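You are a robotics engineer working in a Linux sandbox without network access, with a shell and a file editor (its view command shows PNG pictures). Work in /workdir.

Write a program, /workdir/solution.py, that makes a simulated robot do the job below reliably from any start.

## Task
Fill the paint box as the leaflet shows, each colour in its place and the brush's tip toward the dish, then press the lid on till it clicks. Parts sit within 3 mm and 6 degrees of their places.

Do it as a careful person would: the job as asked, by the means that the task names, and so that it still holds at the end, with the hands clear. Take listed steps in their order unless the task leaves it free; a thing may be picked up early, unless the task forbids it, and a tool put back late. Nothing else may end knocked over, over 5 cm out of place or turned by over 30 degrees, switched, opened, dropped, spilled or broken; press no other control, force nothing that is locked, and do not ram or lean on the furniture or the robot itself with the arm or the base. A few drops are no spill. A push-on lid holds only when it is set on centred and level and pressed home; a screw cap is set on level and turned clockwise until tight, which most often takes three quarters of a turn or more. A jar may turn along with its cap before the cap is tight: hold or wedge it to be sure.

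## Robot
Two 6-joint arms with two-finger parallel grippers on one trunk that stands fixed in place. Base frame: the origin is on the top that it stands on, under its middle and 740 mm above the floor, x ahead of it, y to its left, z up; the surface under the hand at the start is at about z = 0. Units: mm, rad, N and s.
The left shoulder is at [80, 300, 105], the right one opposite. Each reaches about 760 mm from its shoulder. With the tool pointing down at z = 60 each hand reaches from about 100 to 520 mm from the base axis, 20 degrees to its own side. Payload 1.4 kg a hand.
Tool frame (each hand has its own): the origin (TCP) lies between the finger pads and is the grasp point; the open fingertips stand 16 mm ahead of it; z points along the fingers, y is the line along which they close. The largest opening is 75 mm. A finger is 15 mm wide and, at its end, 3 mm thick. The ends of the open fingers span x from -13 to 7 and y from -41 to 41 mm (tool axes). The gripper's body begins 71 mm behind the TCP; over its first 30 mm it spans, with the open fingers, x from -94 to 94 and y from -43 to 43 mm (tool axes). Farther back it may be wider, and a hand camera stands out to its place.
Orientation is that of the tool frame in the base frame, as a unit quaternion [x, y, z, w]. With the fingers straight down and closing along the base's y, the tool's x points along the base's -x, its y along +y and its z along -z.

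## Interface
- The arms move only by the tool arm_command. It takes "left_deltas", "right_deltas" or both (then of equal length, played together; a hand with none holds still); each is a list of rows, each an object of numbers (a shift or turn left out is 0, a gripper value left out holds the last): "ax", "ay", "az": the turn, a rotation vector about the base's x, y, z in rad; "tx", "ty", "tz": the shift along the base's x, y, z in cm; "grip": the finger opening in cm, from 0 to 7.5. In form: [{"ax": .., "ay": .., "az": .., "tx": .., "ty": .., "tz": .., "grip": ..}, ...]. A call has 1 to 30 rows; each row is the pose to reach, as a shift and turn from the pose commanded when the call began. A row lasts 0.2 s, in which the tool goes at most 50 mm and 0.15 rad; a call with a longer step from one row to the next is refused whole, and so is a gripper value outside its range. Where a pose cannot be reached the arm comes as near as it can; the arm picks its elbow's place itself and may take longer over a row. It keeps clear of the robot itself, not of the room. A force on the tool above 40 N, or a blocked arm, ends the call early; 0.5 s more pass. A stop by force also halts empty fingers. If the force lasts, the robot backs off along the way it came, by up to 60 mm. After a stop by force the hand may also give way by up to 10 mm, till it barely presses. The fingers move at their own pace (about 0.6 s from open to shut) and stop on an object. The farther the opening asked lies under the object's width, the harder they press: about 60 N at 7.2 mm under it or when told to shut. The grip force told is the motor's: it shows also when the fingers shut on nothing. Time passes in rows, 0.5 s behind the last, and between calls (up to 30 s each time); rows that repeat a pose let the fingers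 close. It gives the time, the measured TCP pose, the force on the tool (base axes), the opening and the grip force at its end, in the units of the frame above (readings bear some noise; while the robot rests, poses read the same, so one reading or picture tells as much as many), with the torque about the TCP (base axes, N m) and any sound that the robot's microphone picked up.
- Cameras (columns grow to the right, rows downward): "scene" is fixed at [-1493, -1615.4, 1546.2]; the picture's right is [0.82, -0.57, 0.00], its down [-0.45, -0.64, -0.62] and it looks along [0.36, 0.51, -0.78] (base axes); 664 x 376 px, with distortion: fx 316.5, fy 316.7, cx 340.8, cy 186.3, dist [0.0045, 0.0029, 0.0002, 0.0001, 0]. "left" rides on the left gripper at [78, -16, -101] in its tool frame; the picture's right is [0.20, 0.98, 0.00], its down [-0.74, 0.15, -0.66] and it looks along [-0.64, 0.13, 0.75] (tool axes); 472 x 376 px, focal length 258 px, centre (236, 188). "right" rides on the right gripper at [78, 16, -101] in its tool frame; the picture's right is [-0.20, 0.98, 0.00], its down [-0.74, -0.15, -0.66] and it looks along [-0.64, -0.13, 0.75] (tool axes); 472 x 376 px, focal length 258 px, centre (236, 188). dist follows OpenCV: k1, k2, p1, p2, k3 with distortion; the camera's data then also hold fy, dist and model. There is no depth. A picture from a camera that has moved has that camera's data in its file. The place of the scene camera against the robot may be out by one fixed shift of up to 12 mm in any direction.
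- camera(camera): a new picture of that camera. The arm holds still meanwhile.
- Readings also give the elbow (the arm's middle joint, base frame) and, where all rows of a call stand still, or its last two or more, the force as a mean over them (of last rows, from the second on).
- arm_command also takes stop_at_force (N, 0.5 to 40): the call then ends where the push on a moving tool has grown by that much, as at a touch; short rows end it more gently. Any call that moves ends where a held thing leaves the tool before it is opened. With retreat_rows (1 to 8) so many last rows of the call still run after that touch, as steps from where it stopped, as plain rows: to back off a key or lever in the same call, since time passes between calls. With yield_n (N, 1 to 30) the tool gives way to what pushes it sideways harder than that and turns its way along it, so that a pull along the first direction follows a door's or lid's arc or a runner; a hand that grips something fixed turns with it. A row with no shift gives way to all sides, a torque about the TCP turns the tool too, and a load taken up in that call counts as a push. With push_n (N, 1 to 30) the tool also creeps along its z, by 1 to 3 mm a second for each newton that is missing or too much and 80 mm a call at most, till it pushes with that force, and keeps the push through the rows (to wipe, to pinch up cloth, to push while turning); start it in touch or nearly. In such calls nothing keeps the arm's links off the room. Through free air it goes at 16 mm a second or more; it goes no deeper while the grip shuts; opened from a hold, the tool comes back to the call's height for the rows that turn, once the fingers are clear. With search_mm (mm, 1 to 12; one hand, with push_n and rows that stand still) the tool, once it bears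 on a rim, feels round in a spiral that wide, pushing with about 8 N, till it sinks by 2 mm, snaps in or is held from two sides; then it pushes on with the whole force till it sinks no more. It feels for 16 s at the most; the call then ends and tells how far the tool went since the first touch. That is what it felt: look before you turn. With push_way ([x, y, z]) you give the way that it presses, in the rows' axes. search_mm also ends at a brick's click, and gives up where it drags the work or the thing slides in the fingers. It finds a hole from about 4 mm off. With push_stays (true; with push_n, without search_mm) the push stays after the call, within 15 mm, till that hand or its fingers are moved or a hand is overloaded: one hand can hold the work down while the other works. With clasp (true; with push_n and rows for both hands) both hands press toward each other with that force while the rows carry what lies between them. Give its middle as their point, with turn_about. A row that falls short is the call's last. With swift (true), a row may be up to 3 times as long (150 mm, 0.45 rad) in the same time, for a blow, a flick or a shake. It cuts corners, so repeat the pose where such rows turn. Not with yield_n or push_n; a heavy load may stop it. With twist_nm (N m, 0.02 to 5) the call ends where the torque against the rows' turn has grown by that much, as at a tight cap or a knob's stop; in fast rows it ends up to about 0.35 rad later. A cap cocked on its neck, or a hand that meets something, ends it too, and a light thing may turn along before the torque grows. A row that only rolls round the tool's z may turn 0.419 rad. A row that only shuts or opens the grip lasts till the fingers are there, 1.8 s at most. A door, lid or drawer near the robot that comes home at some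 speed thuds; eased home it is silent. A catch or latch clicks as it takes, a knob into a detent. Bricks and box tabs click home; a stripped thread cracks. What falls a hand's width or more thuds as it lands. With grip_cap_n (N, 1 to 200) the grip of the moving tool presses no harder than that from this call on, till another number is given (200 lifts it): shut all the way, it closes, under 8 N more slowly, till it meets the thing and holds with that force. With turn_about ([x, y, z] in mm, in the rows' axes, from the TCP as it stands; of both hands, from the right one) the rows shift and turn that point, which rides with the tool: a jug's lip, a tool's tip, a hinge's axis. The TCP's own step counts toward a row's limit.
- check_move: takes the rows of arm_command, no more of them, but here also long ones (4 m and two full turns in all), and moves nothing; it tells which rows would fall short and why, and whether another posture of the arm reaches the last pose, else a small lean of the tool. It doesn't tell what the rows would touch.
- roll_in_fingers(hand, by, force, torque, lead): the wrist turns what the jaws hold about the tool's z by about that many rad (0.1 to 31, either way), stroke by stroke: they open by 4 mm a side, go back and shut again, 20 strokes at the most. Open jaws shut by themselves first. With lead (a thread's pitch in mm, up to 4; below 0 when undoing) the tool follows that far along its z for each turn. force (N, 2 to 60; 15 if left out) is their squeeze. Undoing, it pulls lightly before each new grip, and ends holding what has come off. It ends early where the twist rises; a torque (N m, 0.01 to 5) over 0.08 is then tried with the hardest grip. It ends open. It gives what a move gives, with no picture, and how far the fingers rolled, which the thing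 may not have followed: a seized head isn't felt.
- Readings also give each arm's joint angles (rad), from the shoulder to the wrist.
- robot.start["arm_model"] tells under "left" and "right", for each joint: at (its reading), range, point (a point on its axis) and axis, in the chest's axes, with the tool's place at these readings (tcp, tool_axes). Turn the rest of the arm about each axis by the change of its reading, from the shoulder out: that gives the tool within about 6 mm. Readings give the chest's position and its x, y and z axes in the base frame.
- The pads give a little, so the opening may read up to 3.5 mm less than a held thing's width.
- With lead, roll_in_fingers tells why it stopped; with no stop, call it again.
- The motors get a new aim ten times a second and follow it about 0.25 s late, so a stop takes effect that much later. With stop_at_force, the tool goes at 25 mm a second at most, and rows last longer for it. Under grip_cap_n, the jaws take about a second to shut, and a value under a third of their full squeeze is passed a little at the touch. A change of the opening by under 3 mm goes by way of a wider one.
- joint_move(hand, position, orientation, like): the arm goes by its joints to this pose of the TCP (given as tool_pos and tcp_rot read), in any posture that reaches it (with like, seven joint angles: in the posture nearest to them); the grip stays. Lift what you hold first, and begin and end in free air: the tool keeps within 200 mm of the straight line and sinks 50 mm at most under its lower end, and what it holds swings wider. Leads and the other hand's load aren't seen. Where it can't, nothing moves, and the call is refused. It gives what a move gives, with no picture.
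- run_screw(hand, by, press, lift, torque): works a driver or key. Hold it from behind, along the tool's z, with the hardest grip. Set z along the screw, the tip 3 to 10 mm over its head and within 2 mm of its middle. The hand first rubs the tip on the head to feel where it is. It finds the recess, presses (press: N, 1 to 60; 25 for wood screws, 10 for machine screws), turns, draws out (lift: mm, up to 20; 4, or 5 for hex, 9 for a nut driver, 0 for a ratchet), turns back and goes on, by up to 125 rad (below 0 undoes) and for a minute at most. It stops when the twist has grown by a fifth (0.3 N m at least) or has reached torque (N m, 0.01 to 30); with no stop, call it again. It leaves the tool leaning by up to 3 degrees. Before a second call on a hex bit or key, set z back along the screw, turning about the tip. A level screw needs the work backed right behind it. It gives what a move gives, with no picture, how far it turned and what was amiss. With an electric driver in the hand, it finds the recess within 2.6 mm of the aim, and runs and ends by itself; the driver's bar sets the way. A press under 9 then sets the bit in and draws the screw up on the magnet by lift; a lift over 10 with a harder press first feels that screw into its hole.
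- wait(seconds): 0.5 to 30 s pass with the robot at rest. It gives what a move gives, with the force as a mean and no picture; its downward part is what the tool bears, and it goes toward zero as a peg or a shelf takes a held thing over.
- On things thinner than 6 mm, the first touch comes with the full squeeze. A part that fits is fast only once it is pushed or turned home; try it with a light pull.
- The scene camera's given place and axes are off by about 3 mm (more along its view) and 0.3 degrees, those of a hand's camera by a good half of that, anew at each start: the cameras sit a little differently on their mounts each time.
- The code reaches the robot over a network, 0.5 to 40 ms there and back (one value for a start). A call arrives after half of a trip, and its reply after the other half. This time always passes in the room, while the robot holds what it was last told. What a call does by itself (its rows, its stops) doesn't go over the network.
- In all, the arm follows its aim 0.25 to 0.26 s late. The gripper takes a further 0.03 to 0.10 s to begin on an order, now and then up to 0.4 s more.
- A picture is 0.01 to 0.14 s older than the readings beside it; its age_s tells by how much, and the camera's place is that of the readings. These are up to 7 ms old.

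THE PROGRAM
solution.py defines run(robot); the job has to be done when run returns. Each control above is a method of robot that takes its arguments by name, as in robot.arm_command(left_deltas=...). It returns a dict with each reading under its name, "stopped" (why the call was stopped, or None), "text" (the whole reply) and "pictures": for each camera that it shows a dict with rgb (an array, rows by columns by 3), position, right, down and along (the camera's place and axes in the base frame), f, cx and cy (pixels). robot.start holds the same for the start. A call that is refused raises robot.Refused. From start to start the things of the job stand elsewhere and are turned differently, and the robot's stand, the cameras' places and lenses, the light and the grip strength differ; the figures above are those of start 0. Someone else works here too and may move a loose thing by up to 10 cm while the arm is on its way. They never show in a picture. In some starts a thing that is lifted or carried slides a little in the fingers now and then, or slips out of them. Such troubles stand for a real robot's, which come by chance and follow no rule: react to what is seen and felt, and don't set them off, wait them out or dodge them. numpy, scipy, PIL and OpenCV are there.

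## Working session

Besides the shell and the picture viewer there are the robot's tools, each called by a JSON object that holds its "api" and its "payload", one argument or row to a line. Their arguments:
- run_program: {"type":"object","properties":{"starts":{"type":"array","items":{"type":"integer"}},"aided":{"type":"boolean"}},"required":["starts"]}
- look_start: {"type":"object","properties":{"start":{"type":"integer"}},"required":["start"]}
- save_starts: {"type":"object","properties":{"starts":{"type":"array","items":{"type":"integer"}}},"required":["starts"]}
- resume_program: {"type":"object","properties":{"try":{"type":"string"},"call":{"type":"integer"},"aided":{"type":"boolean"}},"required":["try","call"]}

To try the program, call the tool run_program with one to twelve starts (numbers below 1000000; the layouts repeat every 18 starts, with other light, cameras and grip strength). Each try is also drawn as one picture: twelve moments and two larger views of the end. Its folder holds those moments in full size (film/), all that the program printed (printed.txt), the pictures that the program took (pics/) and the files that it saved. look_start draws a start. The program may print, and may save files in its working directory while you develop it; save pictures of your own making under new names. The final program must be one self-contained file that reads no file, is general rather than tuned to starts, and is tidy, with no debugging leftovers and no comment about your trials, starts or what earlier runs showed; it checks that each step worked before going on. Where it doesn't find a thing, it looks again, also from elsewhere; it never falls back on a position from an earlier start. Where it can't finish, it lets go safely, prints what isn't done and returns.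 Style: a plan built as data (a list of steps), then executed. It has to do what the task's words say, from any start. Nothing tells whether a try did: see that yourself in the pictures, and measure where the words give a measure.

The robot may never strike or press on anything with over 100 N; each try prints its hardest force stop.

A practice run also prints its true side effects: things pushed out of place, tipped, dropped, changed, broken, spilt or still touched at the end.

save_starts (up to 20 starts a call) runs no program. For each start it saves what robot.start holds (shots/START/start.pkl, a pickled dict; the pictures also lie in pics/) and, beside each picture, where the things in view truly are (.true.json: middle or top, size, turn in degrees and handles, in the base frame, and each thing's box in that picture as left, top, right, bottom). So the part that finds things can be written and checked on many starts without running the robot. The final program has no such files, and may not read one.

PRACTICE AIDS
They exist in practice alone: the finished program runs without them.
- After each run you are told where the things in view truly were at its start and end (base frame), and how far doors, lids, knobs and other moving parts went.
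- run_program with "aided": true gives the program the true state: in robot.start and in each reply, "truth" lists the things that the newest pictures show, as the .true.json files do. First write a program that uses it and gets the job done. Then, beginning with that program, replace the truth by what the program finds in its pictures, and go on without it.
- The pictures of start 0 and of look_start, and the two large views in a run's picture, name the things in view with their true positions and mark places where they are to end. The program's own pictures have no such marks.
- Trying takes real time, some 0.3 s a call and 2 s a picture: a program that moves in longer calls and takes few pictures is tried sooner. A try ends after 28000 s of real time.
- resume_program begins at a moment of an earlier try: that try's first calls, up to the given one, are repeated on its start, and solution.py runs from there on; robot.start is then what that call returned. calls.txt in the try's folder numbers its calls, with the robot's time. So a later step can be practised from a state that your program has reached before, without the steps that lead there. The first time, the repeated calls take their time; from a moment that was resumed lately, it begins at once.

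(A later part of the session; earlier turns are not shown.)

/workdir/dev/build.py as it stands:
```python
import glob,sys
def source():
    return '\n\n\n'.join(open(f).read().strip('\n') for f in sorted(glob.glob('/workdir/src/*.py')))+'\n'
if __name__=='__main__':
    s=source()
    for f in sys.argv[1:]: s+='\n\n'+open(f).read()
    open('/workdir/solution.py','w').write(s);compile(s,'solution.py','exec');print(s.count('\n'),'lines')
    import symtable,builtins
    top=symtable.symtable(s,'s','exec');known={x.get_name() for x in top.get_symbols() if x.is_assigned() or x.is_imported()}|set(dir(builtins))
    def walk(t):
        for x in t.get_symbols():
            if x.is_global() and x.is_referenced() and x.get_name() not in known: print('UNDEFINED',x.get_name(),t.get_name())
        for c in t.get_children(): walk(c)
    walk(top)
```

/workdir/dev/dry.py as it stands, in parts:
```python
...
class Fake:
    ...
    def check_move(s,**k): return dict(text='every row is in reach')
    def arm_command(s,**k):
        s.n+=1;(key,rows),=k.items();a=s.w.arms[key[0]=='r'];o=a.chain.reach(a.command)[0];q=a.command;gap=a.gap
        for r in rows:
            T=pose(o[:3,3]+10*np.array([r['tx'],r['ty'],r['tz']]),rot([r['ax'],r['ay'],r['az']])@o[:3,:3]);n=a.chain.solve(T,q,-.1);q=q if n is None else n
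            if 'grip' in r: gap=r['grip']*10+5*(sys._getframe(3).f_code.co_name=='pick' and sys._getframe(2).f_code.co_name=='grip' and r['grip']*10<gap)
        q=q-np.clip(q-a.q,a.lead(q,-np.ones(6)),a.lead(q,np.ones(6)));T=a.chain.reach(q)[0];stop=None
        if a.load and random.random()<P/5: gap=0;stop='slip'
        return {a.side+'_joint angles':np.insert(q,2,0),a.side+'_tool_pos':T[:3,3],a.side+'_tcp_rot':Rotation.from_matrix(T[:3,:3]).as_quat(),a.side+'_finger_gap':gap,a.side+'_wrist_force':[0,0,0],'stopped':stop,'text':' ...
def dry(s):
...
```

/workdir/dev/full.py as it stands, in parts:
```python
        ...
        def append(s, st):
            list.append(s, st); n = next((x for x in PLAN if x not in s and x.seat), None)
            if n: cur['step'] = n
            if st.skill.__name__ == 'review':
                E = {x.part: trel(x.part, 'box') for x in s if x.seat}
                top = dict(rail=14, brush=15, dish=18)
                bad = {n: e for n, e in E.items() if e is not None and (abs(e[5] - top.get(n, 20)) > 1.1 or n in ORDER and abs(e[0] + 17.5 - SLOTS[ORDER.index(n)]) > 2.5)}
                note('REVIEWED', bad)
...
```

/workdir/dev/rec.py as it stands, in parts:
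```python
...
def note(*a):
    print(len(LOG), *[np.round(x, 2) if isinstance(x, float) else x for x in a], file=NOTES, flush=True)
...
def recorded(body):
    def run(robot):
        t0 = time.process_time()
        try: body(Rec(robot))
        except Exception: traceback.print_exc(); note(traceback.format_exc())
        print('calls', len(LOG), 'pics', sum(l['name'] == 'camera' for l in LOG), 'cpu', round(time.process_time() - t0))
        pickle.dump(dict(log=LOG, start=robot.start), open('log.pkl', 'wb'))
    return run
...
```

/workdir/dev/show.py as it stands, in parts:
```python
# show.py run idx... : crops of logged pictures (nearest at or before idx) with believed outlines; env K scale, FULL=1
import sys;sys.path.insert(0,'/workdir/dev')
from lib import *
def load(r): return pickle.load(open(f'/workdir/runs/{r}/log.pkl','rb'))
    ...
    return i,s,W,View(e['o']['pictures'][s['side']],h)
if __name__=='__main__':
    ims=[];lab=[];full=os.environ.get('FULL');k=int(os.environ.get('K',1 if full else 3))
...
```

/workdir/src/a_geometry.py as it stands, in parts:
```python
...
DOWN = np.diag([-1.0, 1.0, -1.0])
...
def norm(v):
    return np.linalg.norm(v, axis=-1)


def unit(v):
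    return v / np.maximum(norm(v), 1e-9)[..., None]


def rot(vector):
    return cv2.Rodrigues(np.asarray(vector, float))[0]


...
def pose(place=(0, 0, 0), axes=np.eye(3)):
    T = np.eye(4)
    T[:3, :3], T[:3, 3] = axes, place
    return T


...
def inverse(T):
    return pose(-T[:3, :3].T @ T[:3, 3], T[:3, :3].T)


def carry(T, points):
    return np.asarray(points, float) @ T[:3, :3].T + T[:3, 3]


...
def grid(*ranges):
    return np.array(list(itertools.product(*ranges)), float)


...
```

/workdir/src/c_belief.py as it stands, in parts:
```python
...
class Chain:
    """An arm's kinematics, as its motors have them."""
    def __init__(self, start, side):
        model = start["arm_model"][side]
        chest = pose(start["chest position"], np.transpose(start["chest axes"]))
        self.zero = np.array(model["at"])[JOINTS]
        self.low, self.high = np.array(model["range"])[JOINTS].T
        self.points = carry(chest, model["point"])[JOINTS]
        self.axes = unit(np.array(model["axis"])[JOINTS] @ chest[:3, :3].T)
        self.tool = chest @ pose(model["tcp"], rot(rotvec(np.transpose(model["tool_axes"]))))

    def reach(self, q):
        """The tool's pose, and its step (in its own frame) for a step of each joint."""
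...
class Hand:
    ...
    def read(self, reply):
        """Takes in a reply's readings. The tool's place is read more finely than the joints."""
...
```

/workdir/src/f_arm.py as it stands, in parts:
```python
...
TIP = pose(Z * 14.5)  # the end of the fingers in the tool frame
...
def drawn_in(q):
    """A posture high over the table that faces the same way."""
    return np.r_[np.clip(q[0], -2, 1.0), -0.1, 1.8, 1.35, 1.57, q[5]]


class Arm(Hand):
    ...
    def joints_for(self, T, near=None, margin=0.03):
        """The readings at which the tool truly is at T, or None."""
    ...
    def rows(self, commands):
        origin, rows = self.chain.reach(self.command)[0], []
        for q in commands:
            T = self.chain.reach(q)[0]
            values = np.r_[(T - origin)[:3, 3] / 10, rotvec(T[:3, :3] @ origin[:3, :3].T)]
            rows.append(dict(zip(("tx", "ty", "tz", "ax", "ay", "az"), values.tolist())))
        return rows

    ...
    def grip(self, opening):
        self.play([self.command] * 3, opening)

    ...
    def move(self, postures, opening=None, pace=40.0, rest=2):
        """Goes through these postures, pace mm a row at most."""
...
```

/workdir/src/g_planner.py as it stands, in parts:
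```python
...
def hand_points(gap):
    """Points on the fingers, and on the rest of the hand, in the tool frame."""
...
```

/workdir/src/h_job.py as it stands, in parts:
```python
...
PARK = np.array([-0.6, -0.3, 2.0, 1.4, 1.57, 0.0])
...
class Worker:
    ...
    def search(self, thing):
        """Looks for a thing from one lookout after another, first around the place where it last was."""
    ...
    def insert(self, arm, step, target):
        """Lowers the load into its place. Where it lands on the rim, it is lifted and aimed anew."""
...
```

```bash
cd /workdir && tail -32 runs/014_start3/solution.py | cut -c1-220
```

```text
        state(r, arm)
        if cur.pop('down', 0): note('  down', kit(), rel(), 'F', arm.reply[arm.side + '_wrist_force'][2], trel(cur['step'].part, 'box'))
    wrapm(w.world, 'follow', lambda r, v, t: seen.__setitem__(t.name, r))
    wrapm(w, 'snap', state, lambda arm: seen.clear())
    wrapm(w, 'look', looked)
    wrapm(w, 'search', lambda r, t: note('search', t.name, t.known, t.pose()[:3, 3].round(), TRUTH.get(TRUE[t.name], {}).get('centre')), lambda t: note('searching', t.name))
    wrapm(w, 'pick', None, lambda t, c: note('pick', t.name, c.arm.side, 'direct' if len(c.stops) > 1 else 'RELAY', 'cost', round(c.cost, 1), 'grasp', c.grasp.cost, c.grasp.width, c.opening, t.pose()[:3, 3].round()))
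    wrapm(w, 'line_up', lambda r, arm, rim: (note('  aimed', kit(), rel()), cur.__setitem__('down', 1)))
    wrapm(w, 'inspect', lambda r, arm, st: note('  inspected', kit(), cur.pop('rel', None), trel(st.part, 'box')))
    wrapm(w, 'lift_of', lambda r, st: st is cur.get('step') and cur.__setitem__('rel', (round(float(r), 1), rel())))
    wrapm(w, 'set_aside', lambda r, arm, *a: note('aside', w.things[cur['step'].part].pose()[:3, 3].round()))
    return cur
def six(v): return np.r_[v[:3], np.degrees(v[3:])]


H=[(0, 'yellow', 135.0, 308.0, -103.0), (2, 'red', 135.0, 258.0, 82.0), (2, 'blue', 129.0, 323.0, -66.0), (2, 'yellow', 195.0, 260.0, -3.0), (3, 'pink', 145.0, 316.0, 101.0), (3, 'purple', 88.0, 6.0, -126.0), (4, 'brown'

def body(robot):
    w=Worker(robot)
    for a in w.arms: a.move([PARK],35)
    for s,n,x,y,yaw in H:
        P=flat(x,y,0,np.radians(yaw));note(s,n,x,y,yaw)
        for a in w.arms:
            for quarter in range(4):
                txt=''
                for roll in (-20,0,20):
                    for lean in (-60,-45,-35,-25,-15,0,15,25,35,45,60):
                        T=P@flat(0,0,7,quarter*np.pi/2)@pose(axes=rot(-Y*np.radians(lean))@DOWN@rot(X*np.radians(roll)))@inverse(TIP)
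                        q=a.joints_for(T);txt+='.' if q is None else 'O' if a.allows(q) else 'x'
                    txt+=' '
                if 'O' in txt: note('   ',a.side[0],quarter,txt)
run=recorded(body)
```

```bash
cd /workdir && cat > dev/scan.py <<'E'
def body(robot):
    w=Worker(robot);rng=np.random.default_rng(int(abs(robot.start['left_tool_pos'][0]*1000+robot.start['left_tool_pos'][2]*77)))
    out=[]
    for a in w.arms:
      for b in w.arms: b.move([PARK],32)
      for gap,n in ((32,300),(70,80),(0,60)):
        a.move([drawn_in(np.zeros(6))],gap);a.grip(gap);k=0
        while k<(n if a.side=='left' else n//4):
            bearing=rng.uniform(-1,1);roll=rng.uniform(-1.9,1.9);lean=np.radians(rng.uniform(-60,25));side=np.radians(rng.uniform(-35,35));z=rng.choice([7,7,25,rng.uniform(5,130)])
            R=rot(Z*bearing)@rot(-Y*lean+X*side)@rot(Z*roll)@DOWN
            qs=[];q=None;rs=[]
            for r in np.arange(195,45,-5):
                T=pose(np.r_[a.chain.points[0,:2]+r*np.array([np.cos(bearing),np.sin(bearing)]),z],R)@inverse(TIP)
                q=a.joints_for(T,q)
                if q is None:
                    if qs: break
                    continue
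                qs.append(q);rs.append(r)
            if len(qs)<4: continue
            k+=1
            try: t=robot.r.check_move(**{a.side+'_deltas':a.rows(qs)})['text']
            except robot.Refused as e: continue
            out.append((a.side,gap,(bearing,roll,lean,side,z),rs,qs,t))
    pickle.dump(out,open('scan.pkl','wb'))
run=recorded(body)
E
python3 dev/build.py dev/rec.py dev/scan.py
```

```text
1740 lines
```

{"api": "run_program", "payload": {
  "starts": [0,1,2],
  "aided": true
}}

```text
start 0: the program ran to its end; ended at 54 s after 566 calls; force stops 0; side effects: none; picture: runs/018_start0/film.png
truly, at the start (base frame, mm): paint box middle [194.0, 157.0, 5.0], turned 171.0 degrees; pan rail middle [373.0, 118.0, 4.0], turned -79.0 degrees; brown paint pan middle [404.0, -136.0, 6.0], turned -139.0 degrees; black paint pan middle [565.0, 306.0, 6.0], turned -53.0 degrees; paint brush middle [423.0, 347.0, 13.0], turned -84.0 degrees; paint box lid middle [455.0, 120.0, 10.0], turned -87.0 degrees; grey paint pan middle [326.0, 340.0, 10.0], turned -83.0 degrees; brush rest middle [421.0, 369.0, 6.0], turned -84.0 degrees; paint pan tray middle [299.0, 390.0, 6.0], turned -90.0 degrees; paint pan tray middle [200.0, -96.0, 6.0], turned -90.0 degrees; paint box leaflet middle [607.0, 33.0, 133.0], turned -91.0 degrees
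truly, at the end (base frame, mm): paint box middle [194.0, 157.0, 5.0], turned 171.0 degrees; pan rail middle [373.0, 118.0, 4.0], turned -79.0 degrees; orange paint pan middle [345.0, -119.0, 6.0], turned -154.0 degrees; brown paint pan middle [404.0, -136.0, 6.0], turned -139.0 degrees; black paint pan middle [565.0, 306.0, 6.0], turned -53.0 degrees; mixing dish middle [433.0, -52.0, 6.0], turned -105.0 degrees; paint brush middle [423.0, 347.0, 13.0], turned -84.0 degrees; paint box lid middle [455.0, 120.0, 10.0], turned -87.0 degrees; paint pan tray middle [299.0, 390.0, 6.0], turned -90.0 degrees; grey paint pan middle [326.0, 340.0, 10.0], turned -83.0 degrees; paint pan tray middle [200.0, -96.0, 6.0], turned -90.0 degrees; brush rest middle [421.0, 369.0, 6.0], turned -84.0 degrees
calls 16 pics 0 cpu 18

start 1: the program ran to its end; ended at 63 s after 566 calls; force stops 0; side effects: none; picture: runs/018_start1/film.png
truly, at the start (base frame, mm): paint box middle [262.0, 144.0, 5.0], turned -83.0 degrees; pan rail middle [372.0, 140.0, 4.0], turned -89.0 degrees; red paint pan middle [324.0, 376.0, 10.0], turned 173.0 degrees; blue paint pan middle [411.0, 316.0, 6.0], turned 104.0 degrees; teal paint pan middle [383.0, 273.0, 6.0], turned -64.0 degrees; brown paint pan middle [432.0, 133.0, 6.0], turned -34.0 degrees; black paint pan middle [463.0, 510.0, 6.0], turned 86.0 degrees; paint brush middle [472.0, 362.0, 13.0], turned -89.0 degrees; paint box lid middle [497.0, 99.0, 10.0], turned -87.0 degrees; brush rest middle [472.0, 384.0, 6.0], turned -89.0 degrees; paint pan tray middle [277.0, 378.0, 6.0], turned -90.0 degrees; paint pan tray middle [299.0, -100.0, 6.0], turned -90.0 degrees; paint box leaflet middle [643.0,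 145.0, 133.0], turned -90.0 degrees
truly, at the end (base frame, mm): paint box middle [262.0, 144.0, 5.0], turned -83.0 degrees; pan rail middle [372.0, 140.0, 4.0], turned -89.0 degrees; red paint pan middle [324.0, 376.0, 10.0], turned 173.0 degrees; blue paint pan middle [411.0, 316.0, 6.0], turned 104.0 degrees; teal paint pan middle [383.0, 273.0, 6.0], turned -64.0 degrees; brown paint pan middle [432.0, 133.0, 6.0], turned -34.0 degrees; black paint pan middle [463.0, 510.0, 6.0], turned 86.0 degrees; paint brush middle [472.0, 362.0, 13.0], turned -89.0 degrees; paint box lid middle [497.0, 99.0, 10.0], turned -87.0 degrees; paint pan tray middle [277.0, 378.0, 6.0], turned -90.0 degrees; paint pan tray middle [299.0, -100.0, 6.0], turned -90.0 degrees; brush rest middle [472.0, 384.0, 6.0], turned -89.0 degrees
calls 16 pics 0 cpu 18

start 2: the program ran to its end; ended at 59 s after 566 calls; force stops 0; side effects: none; picture: runs/018_start2/film.png
truly, at the start (base frame, mm): paint box middle [234.0, 186.0, 5.0], turned 6.0 degrees; pan rail middle [500.0, 357.0, 4.0], turned -89.0 degrees; mixing dish middle [380.0, 107.0, 6.0], turned -72.0 degrees; paint brush middle [421.0, 332.0, 13.0], turned -90.0 degrees; paint box lid middle [468.0, 88.0, 10.0], turned 80.0 degrees; brush rest middle [421.0, 354.0, 6.0], turned -90.0 degrees; grey paint pan middle [326.0, 340.0, 10.0], turned -83.0 degrees; paint pan tray middle [299.0, 390.0, 6.0], turned -90.0 degrees; paint pan tray middle [299.0, -100.0, 6.0], turned -90.0 degrees; paint box leaflet middle [634.0, 92.0, 133.0], turned -91.0 degrees
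truly, at the end (base frame, mm): paint box middle [234.0, 186.0, 5.0], turned 6.0 degrees; pan rail middle [500.0, 357.0, 4.0], turned -89.0 degrees; pink paint pan middle [272.0, -251.0, 6.0], turned -103.0 degrees; mixing dish middle [380.0, 107.0, 6.0], turned -72.0 degrees; paint brush middle [421.0, 332.0, 13.0], turned -90.0 degrees; paint box lid middle [468.0, 88.0, 10.0], turned 80.0 degrees; paint pan tray middle [299.0, 390.0, 6.0], turned -90.0 degrees; grey paint pan middle [326.0, 340.0, 10.0], turned -83.0 degrees; paint pan tray middle [299.0, -100.0, 6.0], turned -90.0 degrees; brush rest middle [421.0, 354.0, 6.0], turned -90.0 degrees
calls 16 pics 0 cpu 18
```

```bash
cd /workdir && cat > dev/scanfit.py <<'E'
import sys;sys.path.insert(0,'/workdir/dev')
from show import *
import re,collections
S=[];C=collections.Counter()
for s in range(3):
    d=load(f'018_start{s}');ch={k:Chain(d['start'],k) for k in ('left','right')}
    for side,gap,par,rs,qs,t in pickle.load(open(f'/workdir/runs/018_start{s}/scan.pkl','rb')):
        m=re.search(r'row ([\d, ]+)\(row (\d+): ([^;]*);',t)
        why=m.group(3) if m else 'ok';C[re.sub(r'\(.*','',why)]+=1
        bad=[int(x) for x in m.group(1).split(',')] if m else []
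        S.append(dict(side=side,gap=gap,par=par,rs=rs,qs=qs,why=why,bad=bad,ch=ch[side],s=s))
if __name__=='__main__':
    print(C)
    for side in ('left',):
      print('min r at z=7, gap 32; rows lean, cols roll')
      for lo in range(-60,25,10):
        row=[]
        for r0 in range(-110,110,20):
            v=[(x['rs'][x['bad'][0]-2] if x['bad'] and x['bad'][0]>1 else 999 if x['bad'] else -x['rs'][-1]) for x in S if x['side']==side and x['gap']<=32 and x['par'][4]<=25 and lo<=np.degrees(x['par'][2])<lo+10 and r0<=np.degrees(x['par'][1])<r0+20 and abs(x['par'][3])<.4]
            row.append(f'{int(np.median(np.abs(v))):4d}'+('j' if np.median(v)<0 else ' ') if v else '     ')
        print(f'{lo+5:4d}',''.join(row))
E
python3 dev/scanfit.py
```

```text
Counter({"the arm would meet the robot's body": 1366, 'ok': 273, 'joint 4 at its end ': 11})
min r at z=7, gap 32; rows lean, cols roll
 -55  539   62   50j  57   50j  50j  50j  50j  50j  50j  50j
 -45   62   60        62   67   55   55   50j  60   50j  75 
 -35   60   65   60   70   75   80   65   70   60   55   75 
 -25   70   75   65   95  110  105   75   70   57   70  110 
 -15        85   80  110  105  130   65  100   85   90   95 
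  -5   95   95   95  160  150  130  117   90   95  100  110 
   5  115  110  110  135  170  170  135  105  110  110  145 
  15  130  120  125  185  185  999  150  130  130  117  150 
  25  147       130  572  999  999  190  137  145  145  150 
```

```bash
cd /workdir && cat > dev/scanfit2.py <<'E'
from scanfit import *
from scipy.optimize import least_squares
D=[]
def elbow(ch,q):
    T=np.eye(4)
    for i in range(2):
        R=rot(ch.axes[i]*(q[i]-ch.zero[i]));T=T@pose(ch.points[i]-R@ch.points[i],R)
        if i==0: sh=carry(T,ch.points[1]);ax=T[:3,:3]@ch.axes[1]
    return sh,ax,carry(T,ch.points[2])
for x in S:
    if 'joint' in x['why']: continue
    b=x['bad']
    if b and b[0]==1: q,k=x['qs'][0],-1
    elif b: q,k=(x['qs'][b[0]-2]+x['qs'][b[0]-1])/2,0
    else: q,k=x['qs'][-1],1
    if k==-1: continue
    ch=x['ch'];D.append((ch.reach(q)[0],*elbow(ch,q),ch.points[0],k,x['gap'],1 if x['side']=='left' else -1,x['s']))
T,SH,AX,EL,BA,K,G,SG,ST=(np.array(c) for c in zip(*D))
def seg(p,a,b):
    a=a[:,None];d=b[:,None]-a;t=np.clip(((p-a)*d).sum(-1)/(d*d).sum(-1),0,1);return norm(p-a-t[...,None]*d)
def model(v,detail=False):
    rb,rs,hs,ru=v[:4];sp=v[4:].reshape(-1,4)
    P=np.tile(sp[:,:3],(len(T),1,1));P[:,:NC,1]*=SG[:,None]
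    P[:,-NF:,1]+=np.sign(sp[-NF:,1])*G[:,None]/2
    W=np.einsum('nij,nkj->nki',T[:,:3,:3],P)+T[:,None,:3,3]
    d=np.stack([seg(W,BA*(1,1,0),BA)-rb,seg(W,SH-AX*hs,SH+AX*hs)-rs,seg(W,SH,EL)-ru],1)-sp[:,3]
    return d if detail else d.min((1,2))
cam=[(78,-16,-101,20),(80,-35,-110,10),(80,5,-110,10),(60,-16,-130,10)]
body=[(-45,y,z,20) for y in(-25,25) for z in(-85,-140)]+[(-45,0,-200,30),(-80,0,-85,10)]
fin=[(x,y*s,z,r) for x,y,z,r in((0,1,12,3),(-10,14,-45,8),(-45,14,-60,8)) for s in(1,-1)]
NC,NF=len(cam),len(fin)
v0=np.r_[35,35,10,35,np.ravel(cam+body+fin)].astype(float)
def res(v):
    d=model(v);return np.r_[np.where(K==0,d,np.minimum(d,0)),(v-v0)*.15]
if __name__=='__main__':
    r=least_squares(res,v0,loss='soft_l1',f_scale=2);v=r.x;d=model(v)
    print(v[:4]);act=model(v,1)[K==0].reshape((K==0).sum(),-1).argmin(1);n=len(v[4:])//4
    print(np.c_[v[4:].reshape(-1,4),np.bincount(act,minlength=3*n).reshape(3,n).T].round().astype(int))
    print(np.percentile(d[K==0],[1,5,25,50,75,95,99]),np.percentile(d[K==1],[1,5]),[ (d[(K==0)&(ST==s)&(SG==g)].mean().round(1),d[(K==0)&(ST==s)&(SG==g)].std().round(1)) for s in range(3) for g in (1,-1)])
E
cd dev && python3 scanfit2.py
```

```text
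[41.26 49.47  0.   38.64]
[[  78  -18 -102   19    0  253  231]
 [  79  -30 -108    5    0    0    0]
 [  66   -1 -107    4    0   24    1]
 [  60  -16 -130   10    0    2    0]
 [ -38  -22  -87   19    0   16    0]
 [ -44  -28 -143   23    0   14    0]
 [ -29   24  -88   25    0   65    0]
 [ -44   26 -140   21    0    3    0]
 [ -45    0 -200   30    0    0    0]
 [ -80    0  -85   10    0    0    0]
 [   2    1   11    6   98   24    0]
 [   5   -2   12    5  107   25    0]
 [ -11   12  -61   19    0  244    0]
 [  -3  -13  -60   13    0  186    0]
 [ -47   18  -62   13    0    5    0]
 [ -45  -15  -63   10    0   17    0]]
[-10.08  -7.13  -2.64   0.29   4.46  27.83  36.97] [-8.7  -6.54] [(np.float64(3.3), np.float64(9.8)), (np.float64(1.6), np.float64(9.4)), (np.float64(3.4), np.float64(9.8)), (np.float64(1.7), np.float64(9.4)), (np.float64(3.1), np.float64(10.5)), (np.float64(3.2), np.float64(9.9))]
```

```bash
cd /workdir/dev && cat > /tmp/t.py <<'E'
import sys;sys.path.insert(0,'/workdir/dev')
from scanfit2 import *
r=least_squares(res,v0,loss='cauchy',f_scale=3);v=r.x;d=model(v)
print(v[:4]);print(np.percentile(d[K==0],[1,5,25,50,75,85,95,99]))
for i in np.flatnonzero((K==0)&(d>10))[::9]:
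    tip=carry(T[i],Z*14.5)-BA[i]*(1,1,0);f,b=hand_points(G[i]);b=carry(T[i],b)-BA[i]*(1,1,0);bear=np.arctan2(tip[1],tip[0])
    print(SG[i],G[i],round(d[i]),tip.round(),'z',(rot(-Z*bear)@T[i][:3,2]).round(1),'x',(rot(-Z*bear)@T[i][:3,0]).round(1),'low',b[b[:,2].argmin()].round())
E
python3 /tmp/t.py
```

```text
[42.93 48.85 -0.02 38.9 ]
[-9.44 -6.34 -1.93  0.92  5.32 11.46 29.29 38.71]
1 32 37 [60. 83.  7.] z [-0.5 -0.2 -0.8] x [-0.  -1.   0.3] low [ 49. 179.  30.]
1 32 12 [53. 42.  9.] z [-0.7 -0.5 -0.5] x [-0.5 -0.2  0.9] low [ 62. 170. -32.]
1 32 26 [ 43. -65.   7.] z [-0.5  0.2 -0.8] x [-0.8 -0.6  0.3] low [ 114. -178.   21.]
1 32 30 [84. 60. 25.] z [-0.4 -0.5 -0.8] x [ 0.3 -0.8  0.4] low [ 46. 190.  26.]
1 32 13 [ 62. -80.  40.] z [-0.3 -0.1 -0.9] x [ 0.3 -1.  -0. ] low [ 106. -122.   92.]
1 32 10 [52. 35.  7.] z [-0.6 -0.3 -0.7] x [-0.5 -0.5  0.7] low [141. 136.  -3.]
1 0 41 [48. 74. 25.] z [-0.5 -0.4 -0.8] x [-0.4 -0.7  0.6] low [ 44. 209.  24.]
-1 32 23 [ 77. 102.   7.] z [-0.1 -0.2 -1. ] x [ 0.  -1.   0.2] low [ 46. 178.  62.]
1 32 23 [45. 56.  7.] z [-0.8  0.4 -0.4] x [-0.5 -0.9  0.1] low [ 98. 179.  -8.]
1 32 28 [52. 57.  7.] z [-0.8 -0.1 -0.7] x [-0.6 -0.5  0.7] low [133. 163. -16.]
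1 32 27 [ 56. -60.  25.] z [-0.6  0.5 -0.6] x [-0.5 -0.9 -0.2] low [ -17. -184.   30.]
1 32 31 [ 48. -67.   7.] z [-0.7 -0.3 -0.7] x [-0.6  0.7  0.4] low [ 119. -181.   -3.]
1 32 29 [ 55. -61.   7.] z [-0.7  0.  -0.7] x [ 0.1 -1.  -0.2] low [ 105. -119.   28.]
1 70 22 [ 69. -45.  25.] z [-0.8 -0.2 -0.6] x [-0.6  0.7  0.4] low [163. -93.   3.]
1 0 16 [ 40. -48.   7.] z [-0.7  0.4 -0.5] x [-0.7 -0.4  0.6] low [  87. -168.  -32.]
-1 70 13 [ 66. -40.  25.] z [-0.8 -0.1 -0.5] x [-0.3  0.9  0.3] low [ 144. -109.   -6.]
1 32 43 [69. 68. 25.] z [-0.6 -0.5 -0.6] x [ 0.3 -0.9  0.4] low [ 25. 195.   8.]
1 32 13 [46. 42.  7.] z [-0.9 -0.1 -0.5] x [-0.3 -0.8  0.5] low [ 94. 163. -27.]
1 32 10 [100. -53.  25.] z [ 0.1  0.5 -0.9] x [-0.   0.9  0.5] low [   2. -141.   55.]
1 32 17 [52. 43.  7.] z [-0.8 -0.5 -0.4] x [-0.3 -0.3  0.9] low [125. 144. -45.]
1 70 35 [  89. -105.   25.] z [-0.2  0.6 -0.8] x [0.  0.8 0.6] low [  34. -228.   34.]
1 0 32 [103.  92.   7.] z [ 0.1 -0.6 -0.8] x [ 0.3 -0.8  0.6] low [ 19. 197.  21.]
-1 32 13 [62. 69.  7.] z [-0.1 -0.5 -0.8] x [-0.9  0.4 -0.2] low [ 21. 127.  42.]
-1 70 24 [ 101. -108.    7.] z [ 0.   0.3 -1. ] x [0.1 1.  0.3] low [  77. -201.   56.]
```

View /workdir/runs/017_start0/film.png

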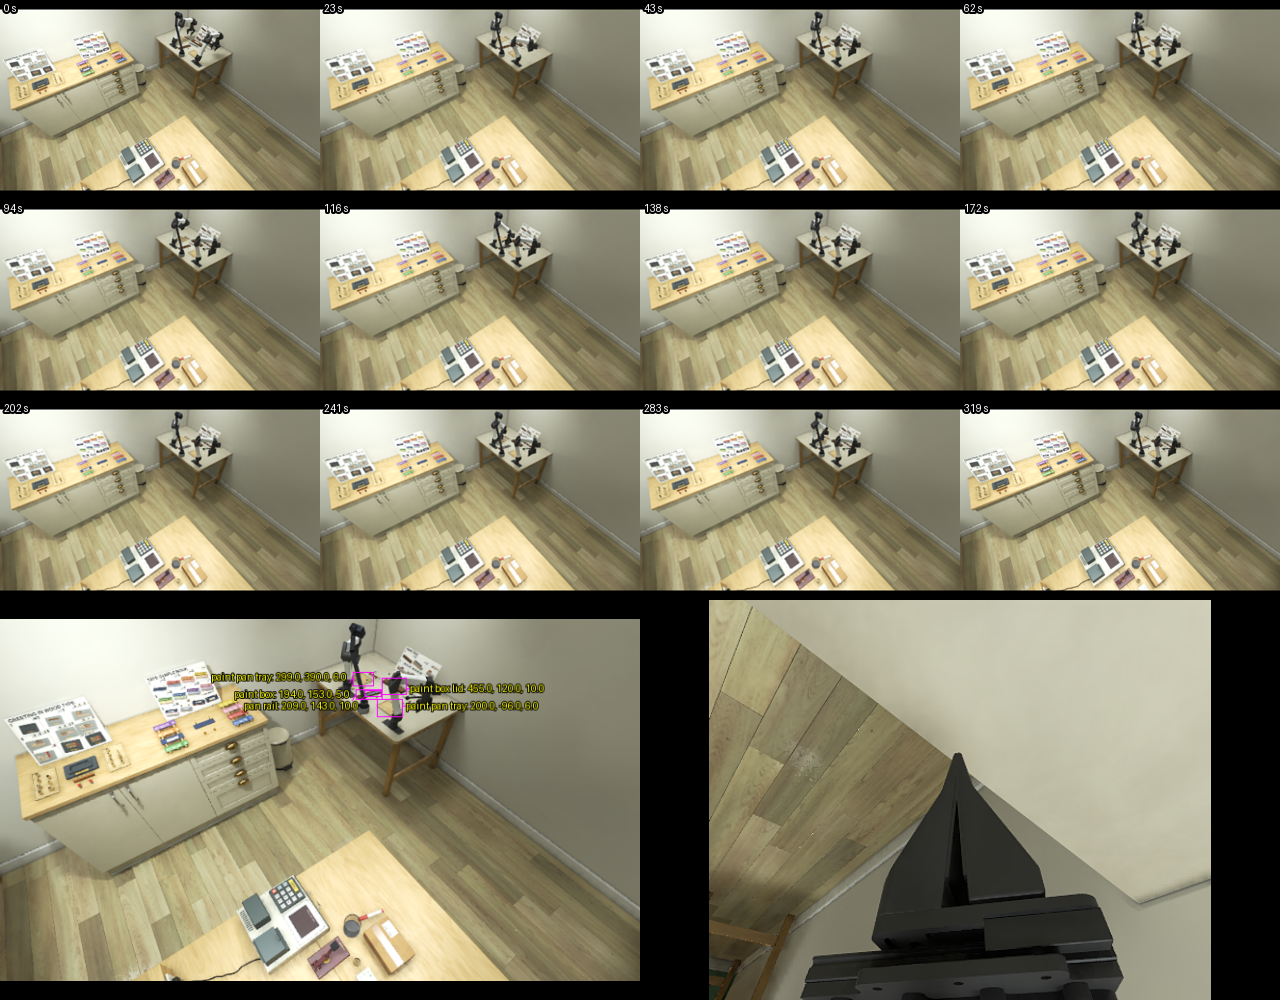

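```bash
cd /workdir/dev && cat > scanfit3.py <<'E'
from scanfit2 import *
def boxd(p,h):
    b=abs(p)-h;return norm(np.maximum(b,0))+np.minimum(b.max(-1),0)
def model(v,detail=False):
    bx,by,bz,rs,ru,rb=v[:6];sp=v[6:].reshape(-1,4)
    sp=np.r_[sp,sp[1:]*(1,-1,1,1)]
    P=np.tile(sp[:,:3],(len(T),1,1));P[:,:1,1]*=SG[:,None]
    P[:,1:,1]+=np.repeat([1,-1],len(sp)//2)*G[:,None]/2*np.tile(MOV,2)
    W=np.einsum('nij,nkj->nki',T[:,:3,:3],P)+T[:,None,:3,3]
    d=np.stack([boxd(W-(BA*(1,1,0))[:,None],(bx,by,bz)),norm(W-SH[:,None])-rs,seg(W,SH,EL)-ru,seg(W,BA*(1,1,0),BA)-rb],1)-sp[:,3]
    return d if detail else d.min((1,2))
MOV=[1,1,1,0,0]
v0=np.r_[45,100,30,48,38,40,np.ravel([(78,-18,-102,19),(2,1,11,6),(-8,12,-60,15),(-46,17,-62,12),(-35,23,-88,22),(-44,27,-142,22)])].astype(float)
def res(v):
    d=model(v);return np.r_[np.where(K==0,d,np.minimum(d,0)),(v-v0)*.1]
r=least_squares(res,v0,loss='soft_l1',f_scale=2);v=r.x;d=model(v)
print(v[:6]);act=model(v,1)[K==0].reshape((K==0).sum(),-1).argmin(1);n=11
print(v[6:].reshape(-1,4).round());print(np.bincount(act,minlength=4*n).reshape(4,n))
print(np.percentile(d[K==0],[1,5,25,50,75,95,99]),np.percentile(d[K==1],[1,5]),[ (float(d[(K==0)&(ST==s)&(SG==g)].mean().round(1)),float(d[(K==0)&(ST==s)&(SG==g)].std().round(1))) for s in range(3) for g in (1,-1)])
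E
python3 scanfit3.py
```

```text
[ 66.84 118.73  88.68  76.6   69.69  72.55]
[[  82.  -19. -111.  -11.]
 [  -4.   -1.   -2.  -17.]
 [  -4.   13.  -60.  -15.]
 [ -28.   -3.  -66.    1.]
 [ -51.   19.  -68.   -8.]
 [ -15.   15.  -77.   -2.]]
[[  3 137  16  41  14   3 109   8  26   3   2]
 [155  21 118  15   0  79  25 109  26   4  59]
 [278   0   0   0   0   0   0   0   0   0   0]
 [  0  26   0   0   0   0  38   0   0   0   0]]
[-9.24 -5.66 -2.11  0.2   2.67  6.61  8.3 ] [-16.26  -6.59] [(0.4, 3.7), (0.1, 3.9), (0.5, 3.7), (0.1, 3.9), (0.0, 4.1), (0.1, 3.9)]
```

```bash
cd /workdir/dev && cat > scanfit4.py <<'E'
from scanfit2 import *
def boxd(p,h):
    b=abs(p)-h;return norm(np.maximum(b,0))+np.minimum(b.max(-1),0)
def pts(gap,sign,v):
    fx,fy,fz,cx,cy,cz,a,b,c=v
    f=hand_points(gap)[0][::7]
    return np.r_[f,grid((-60,-25,fx),(-gap/2-fy,0,gap/2+fy),(fz,-75)),grid((-94,-45),(-45,0,45),(-71,-130,-200)),(cx,cy*sign,cz)+grid((-a,a),(-b,0,b),(-c,c))]
def model(v,detail=False):
    bx,by,bz,rs,ru,cone=v[:6];tab={(g,s):pts(g,s,v[6:]) for g in(0,32,70) for s in(1,-1)}
    P=np.array([tab[g,s] for g,s in zip(G,SG)])
    W=np.einsum('nij,nkj->nki',T[:,:3,:3],P)+T[:,None,:3,3]
    d=np.stack([boxd(W-(BA*(1,1,0))[:,None],(bx,by,bz)),norm(W-SH[:,None])-rs,seg(W,SH,EL)-ru],1)
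    return d if detail else d.min((1,2))
v0=np.array([48,100,65,55,38,0,8,24,-54,78,-18,-102,15,18,15.])
def res(v):
    d=model(v);return np.r_[np.where(K==0,d,np.minimum(d,0)),(v-v0)*.3]
r=least_squares(res,v0,loss='soft_l1',f_scale=2);v=r.x;d=model(v)
print(v)
print(np.percentile(d[K==0],[1,5,25,50,75,95,99]),np.percentile(d[K==1],[1,5]),[(d[(K==0)&(G==g)].mean().round(1),d[(K==0)&(G==g)].std().round(1)) for g in(0,32,70)])
E
python3 scanfit4.py
```

```text
[  37.14  102.55   70.79   50.2    42.17    0.      2.96   22.24  -49.11   74.84  -19.19 -111.46   17.     12.02    9.39]
[-10.08  -6.15  -2.37   0.15   3.24   7.64  10.98] [-17.36  -8.43] [(np.float64(1.4), np.float64(6.1)), (np.float64(0.3), np.float64(4.1)), (np.float64(0.6), np.float64(4.3))]
```

```bash
cd /workdir && cat > /tmp/t.py <<'E'
import sys;sys.path.insert(0,'/workdir/dev')
from show import *
import re
for s in (3,4):
  d=load(f'017_start{s}');L=d['log']
  def cam(p): return pose(p['position'],np.c_[p['right'],p['down'],p['along']])
  def tool(o,k): return pose(o[k+'_tool_pos'],Rotation.from_quat(o[k+'_tcp_rot']).as_matrix())
  M={k:inverse(tool(d['start'],k))@cam(d['start']['pictures'][k]) for k in('left','right')}
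  for l in open(f'/workdir/runs/017_start{s}/notes.txt'):
    if 'down' in l and (s==4 and int(l.split()[0])<950 or int(l.split()[0])<600):
        i=int(l.split()[0])-1;k=L[i]['kw']['camera'];T=cam(L[i]['o']['pictures'][k])@inverse(M[k]);o=L[i-1]['o']
        j=i-2
        while L[j]['name']!='arm_command': j-=1
        print(s,k[0],re.sub(' +',' ',l.strip()),'creep',(T[:3,3]-o[k+'_tool_pos']).round(1),'went',round(o[k+'_tool_pos'][2]-L[j]['o'][k+'_tool_pos'][2],1),'F0',L[j]['o'][k+'_wrist_force'][2])
E
python3 /tmp/t.py
```

```text
3 l 116 down BRR [ 0.7 0.6 1.5 0.6 -0.4 -0.1] F 5.6 [-16.8 8.6 7. 0. 1. 16. ] creep [-0.8 -0.  -0.1] went -5.3 F0 -1.3
3 l 175 down BR- [-0.8 -0.4 0.7 -0.9 0.6 0.2] F 3.1 [-101.9 8.9 9. 0. 2. 20. ] creep [-1.  -0.1 -0.2] went -7.2 F0 -0.2
3 l 226 down BR- [ 0. 0. -0.6 -0.7 1.5 -0.1] F 2.8 [-82.8 9.2 9. 0. 2. 20. ] creep [-1.  -0.5 -0. ] went -7.4 F0 1.3
3 l 264 down BR- [-0.9 -0.3 1.5 -0.7 0.8 0.3] F 5.6 [-64.8 8.5 9. 0. 1. 20. ] creep [-0.8 -0.2  0.1] went -6.6 F0 -0.2
3 l 398 down BR- [-0.2 -0.4 0.3 -1.2 1.4 0.2] F 3.2 [-45.9 8. 9. 0. 2. 21. ] creep [-1.1 -0.1 -0.2] went -7.7 F0 1.1
3 l 471 down BR- [-0.3 -0.4 0.5 -1.4 1.3 0.1] F 2.7 [-25.8 7.8 9. 0. 2. 21. ] creep [-1.  -0.1 -0.4] went -8.2 F0 0.4
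3 l 548 down BR- [-0.4 -0.4 0.7 -1.6 1.1 0.1] F 5.8 [-7.5 7.5 9. 0. 2. 20. ] creep [-1.2 -0.  -0.2] went -6.4 F0 -0.2
3 l 586 down BR- [-0.9 -1.3 1.9 -1.6 1.1 -0.1] F 6.5 [13.4 9. 13. 0. 1. 24. ] creep [-1.  -0.1 -0.1] went -5.6 F0 0.3
4 l 97 down BRR [ 1.1 0.4 1.6 0.6 -0.5 -0. ] F 5.2 [-18. 8. 7. 0. 1. 16.] creep [ 0.5 -0.1 -0.1] went -4.5 F0 0.5
4 l 139 down BR- [-0.7 -0.5 0.9 -1.3 0.4 -0.2] F 4.4 [-104.1 7.2 9. 0. 1. 20. ] creep [ 0.5 -0.3  0.5] went -6.7 F0 1.1
4 l 180 down BR- [-0.7 -0.4 0.7 -1. 0.6 -0.1] F 2.6 [-85.1 6.5 9. 0. 1. 20. ] creep [ 0.6 -0.1  0.3] went -6.5 F0 0.3
4 l 227 down BR- [ 0.2 0.3 0.3 1.4 -0.8 -0. ] F 2.9 [-66.1 5.8 9. 0. 2. 20. ] creep [ 0.5 -0.2  0.3] went -7.7 F0 -1.3
4 l 299 down BR- [-0.4 -0.4 0.3 -0.8 0.1 0.1] F 2.0 [-47.1 6.2 9. 1. 0. 20. ] creep [0.6 0.1 0.2] went -7.2 F0 1.0
4 l 347 down BR- [ 0.5 0.3 3.2 0.5 -0.1 -0.2] F 6.5 [-29.1 6.5 13. 0. 0. 24. ] creep [ 0.5 -0.2  0.3] went -4.2 F0 0.8
4 l 417 down BR- [ 0.2 -0.5 -0.5 -1. 1.1 0. ] F 3.7 [-28.1 7.5 9. 0. 2. 20. ] creep [ 0.3 -0.  -0. ] went -7.1 F0 0.3
4 r 505 down BR- [-1.1 0.3 2.2 0.4 0.5 0. ] F 2.9 [-9. 7. 9. 0. 2. 20.] creep [-0.2 -0.  -0.4] went -4.4 F0 -0.4
4 l 594 down BR- [-0. -0.4 -0.6 -0.6 1.2 -0. ] F 2.3 [10. 7. 9. 0. 1. 20.] creep [0.5 0.  0.3] went -8.3 F0 0.7
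4 r 691 down BR- [-1.1 -0.1 1.9 0.1 0.5 0.2] F 3.3 [30. 7. 9. 0. 2. 21.] creep [-0.4 -0.3 -0.2] went -5.3 F0 0.4
4 r 736 down BR- [-0. 0. 2. -0. 0.8 0.2] F 0.6 [50. 7. 12. 0. 1. 23.] creep [-0.4  0.2 -0.2] went -4.9 F0 0.3
4 l 819 down B-- [-0.4 -0.6 0.1 -0.6 0.8 0.3] F 2.4 [68. 6. 9. 0. 1. 20.] creep [ 0.7 -0.3  0.3] went -6.4 F0 0.6
4 l 869 down BRB [-0.9 -0.4 0.7 -0.7 0.8 0.2] F 3.8 [-31. -16. 6. 0. 1. 15.] creep [ 0.7 -0.2  0.3] went -5.2 F0 -0.6
4 l 940 down B-- [-0.1 0.5 2.2 0.4 0.2 0. ] F 1.4 [98. -2. 9. 0. 1. 21.] creep [0.3 0.1 0.1] went -4.4 F0 -0.6
```

```bash
cd /workdir && cat > dev/jm.py <<'E'
def body(robot):
    w=Worker(robot);a=w.arms[0];w.arms[1].move([PARK],0)
    A=np.array([0,0.1,1.7,1.2,1.57,0])
    def probe(tag):
        out=[]
        for s in(-1,1): a.move([A+s*.1,A]);out.append(((a.q-A)*1000).round())
        note(tag,*out)
    def jm(B):
        T=a.chain.reach(B)[0]
        o=robot.joint_move(hand='left',position=T[:3,3].tolist(),orientation=Rotation.from_matrix(T[:3,:3]).as_quat().tolist(),like=np.insert(B,2,0).tolist())
        a.read(o);a.command=B;note('jm',((a.q-B)*1000).round(),[l for l in o['text'].split('\n') if not l.startswith(('left_','right_','chest'))])
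    probe('first');probe('again')
    jm(A+.2);probe('after jm')
    for k in range(2):
        try: a.move([np.array([0,-.1,2.3,1.2,1.57,-.6*k]),np.array([0,-.1,2.45,1.4,1.57,-.6*k])],32,pace=10)
        except Setback as e: note(e)
        try: jm(a.q if k else drawn_in(a.q))
        except robot.Refused as e: note('refused',e);jm(drawn_in(a.q))
        probe('after short')
    q=A+(1.2,0,0,0,0,-1.9);a.move([q]);goal=A+(-.6,0,0,0,0,1.9)
    rows=a.rows(np.linspace(q,goal,12));note(robot.check_move(left_deltas=rows)['text'])
    last=np.zeros(3)
    for r in rows:
        v=np.array([r['ax'],r['ay'],r['az']]);v=min((v,v-2*np.pi*unit(v)),key=lambda u:norm(u-last));last=v;r.update(zip(('ax','ay','az'),v.tolist()))
    note(robot.check_move(left_deltas=rows)['text'])
    for unwrap in (0,1):
        a.move([q]);C=np.linspace(a.command,q+(goal-q)*.65,31)[1:];rows=a.rows(C);last=np.zeros(3)
        for r in rows*unwrap:
            v=np.array([r['ax'],r['ay'],r['az']]);v=min((v,v-2*np.pi*unit(v)),key=lambda u:norm(u-last));last=v;r.update(zip(('ax','ay','az'),v.tolist()))
        try: a.read(robot.arm_command(left_deltas=rows));a.command=C[-1];note(unwrap,'ok',(a.q-C[-1]))
        except robot.Refused as e: note(unwrap,'refused',e)
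run=recorded(body)
E
python3 dev/build.py dev/rec.py dev/jm.py
```

```text
1747 lines
```

{"api": "run_program", "payload": {
  "starts": [7],
  "aided": true
}}

```text
start 7: the program ran to its end; ended at 73 s after 24 calls; force stops 0; side effects: none; picture: runs/019_start7/film.png
truly, at the start (base frame, mm): paint box middle [192.0, 187.0, 5.0], turned -177.0 degrees; pan rail middle [396.0, 153.0, 4.0], turned -94.0 degrees; yellow paint pan middle [345.0, 235.0, 6.0], turned 179.0 degrees; blue paint pan middle [325.0, 418.0, 6.0], turned -2.0 degrees; teal paint pan middle [589.0, 383.0, 6.0], turned -135.0 degrees; green paint pan middle [462.0, -100.0, 6.0], turned -53.0 degrees; mixing dish middle [425.0, -195.0, 6.0], turned -177.0 degrees; paint brush middle [422.0, 407.0, 13.0], turned -89.0 degrees; paint box lid middle [461.0, 119.0, 10.0], turned -91.0 degrees; brush rest middle [421.0, 429.0, 6.0], turned -89.0 degrees; paint pan tray middle [244.0, 413.0, 6.0], turned -82.0 degrees; paint pan tray middle [299.0, -100.0, 6.0], turned -90.0 degrees; paint box leaflet middle [622.0, 111.0, 133.0], turned -85.0 degrees
truly, at the end (base frame, mm): paint box middle [192.0, 187.0, 5.0], turned -177.0 degrees; pan rail middle [396.0, 153.0, 4.0], turned -94.0 degrees; yellow paint pan middle [345.0, 235.0, 6.0], turned 179.0 degrees; blue paint pan middle [325.0, 418.0, 6.0], turned -2.0 degrees; teal paint pan middle [589.0, 383.0, 6.0], turned -135.0 degrees; paint brush middle [422.0, 407.0, 13.0], turned -89.0 degrees; paint box lid middle [461.0, 119.0, 10.0], turned -91.0 degrees; brush rest middle [421.0, 429.0, 6.0], turned -89.0 degrees; paint pan tray middle [244.0, 413.0, 6.0], turned -82.0 degrees; paint box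 leaflet middle [622.0, 111.0, 133.0], turned -85.0 degrees; paint pan tray middle [299.0, -100.0, 6.0], turned -90.0 degrees
calls 24 pics 0 cpu 0
```

```bash
cd /workdir && cut -c1-330 runs/019_start7/notes.txt
```

```text
3 first [-0.  3.  4. -3.  1.  3.] [-1. -2.  0.  1.  7.  1.]
5 again [-6.  2.  2.  0. -3. -1.] [-1. -4. -2.  8.  6.  2.]
6 jm [ -5.   1.  -3. -37. -44. -34.] ['clock: 14.3']
8 after jm [-4.  5. -1.  0.  1.  2.] [ 4. -6.  2.  1.  3.  3.]
9 REPLY None ["left hand out of reach, approached as far as the arm can: row 22 (row 22: the arm would meet the robot's body; short by 9.0 mm and 0.035 rad)"]
9 the left arm was stopped on its way
10 jm [ -1.   5.  18. -38.   3.  -2.] ['clock: 26.3']
12 after short [-2.  3.  4. -4.  3.  2.] [-2. -8.  2.  6.  4. -2.]
13 REPLY None ["left hand out of reach, approached as far as the arm can: row 26 (row 26: the arm would meet the robot's body; short by 3.0 mm and 0.017 rad)"]
13 the left arm was stopped on its way
14 jm [ 1. -0.  1.  1. -0.  1.] ['clock: 38.0']
16 after short [-3.  4. -1. -2.  1. -1.] [ 0.  1. -3. -2.  3.  2.]
18 left hand would fall short: row 8 (row 8: joint 6 at its end (1 is at the shoulder); short by 22.0 mm and 3.491 rad; another posture of the arm reaches the last pose)
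19 every row is in reach
21 0 ok [ 0.01  0.    0.01 -0.    0.01 -0.03]
24 1 ok [ 0.01 -0.    0.01 -0.    0.01 -0.03]
```

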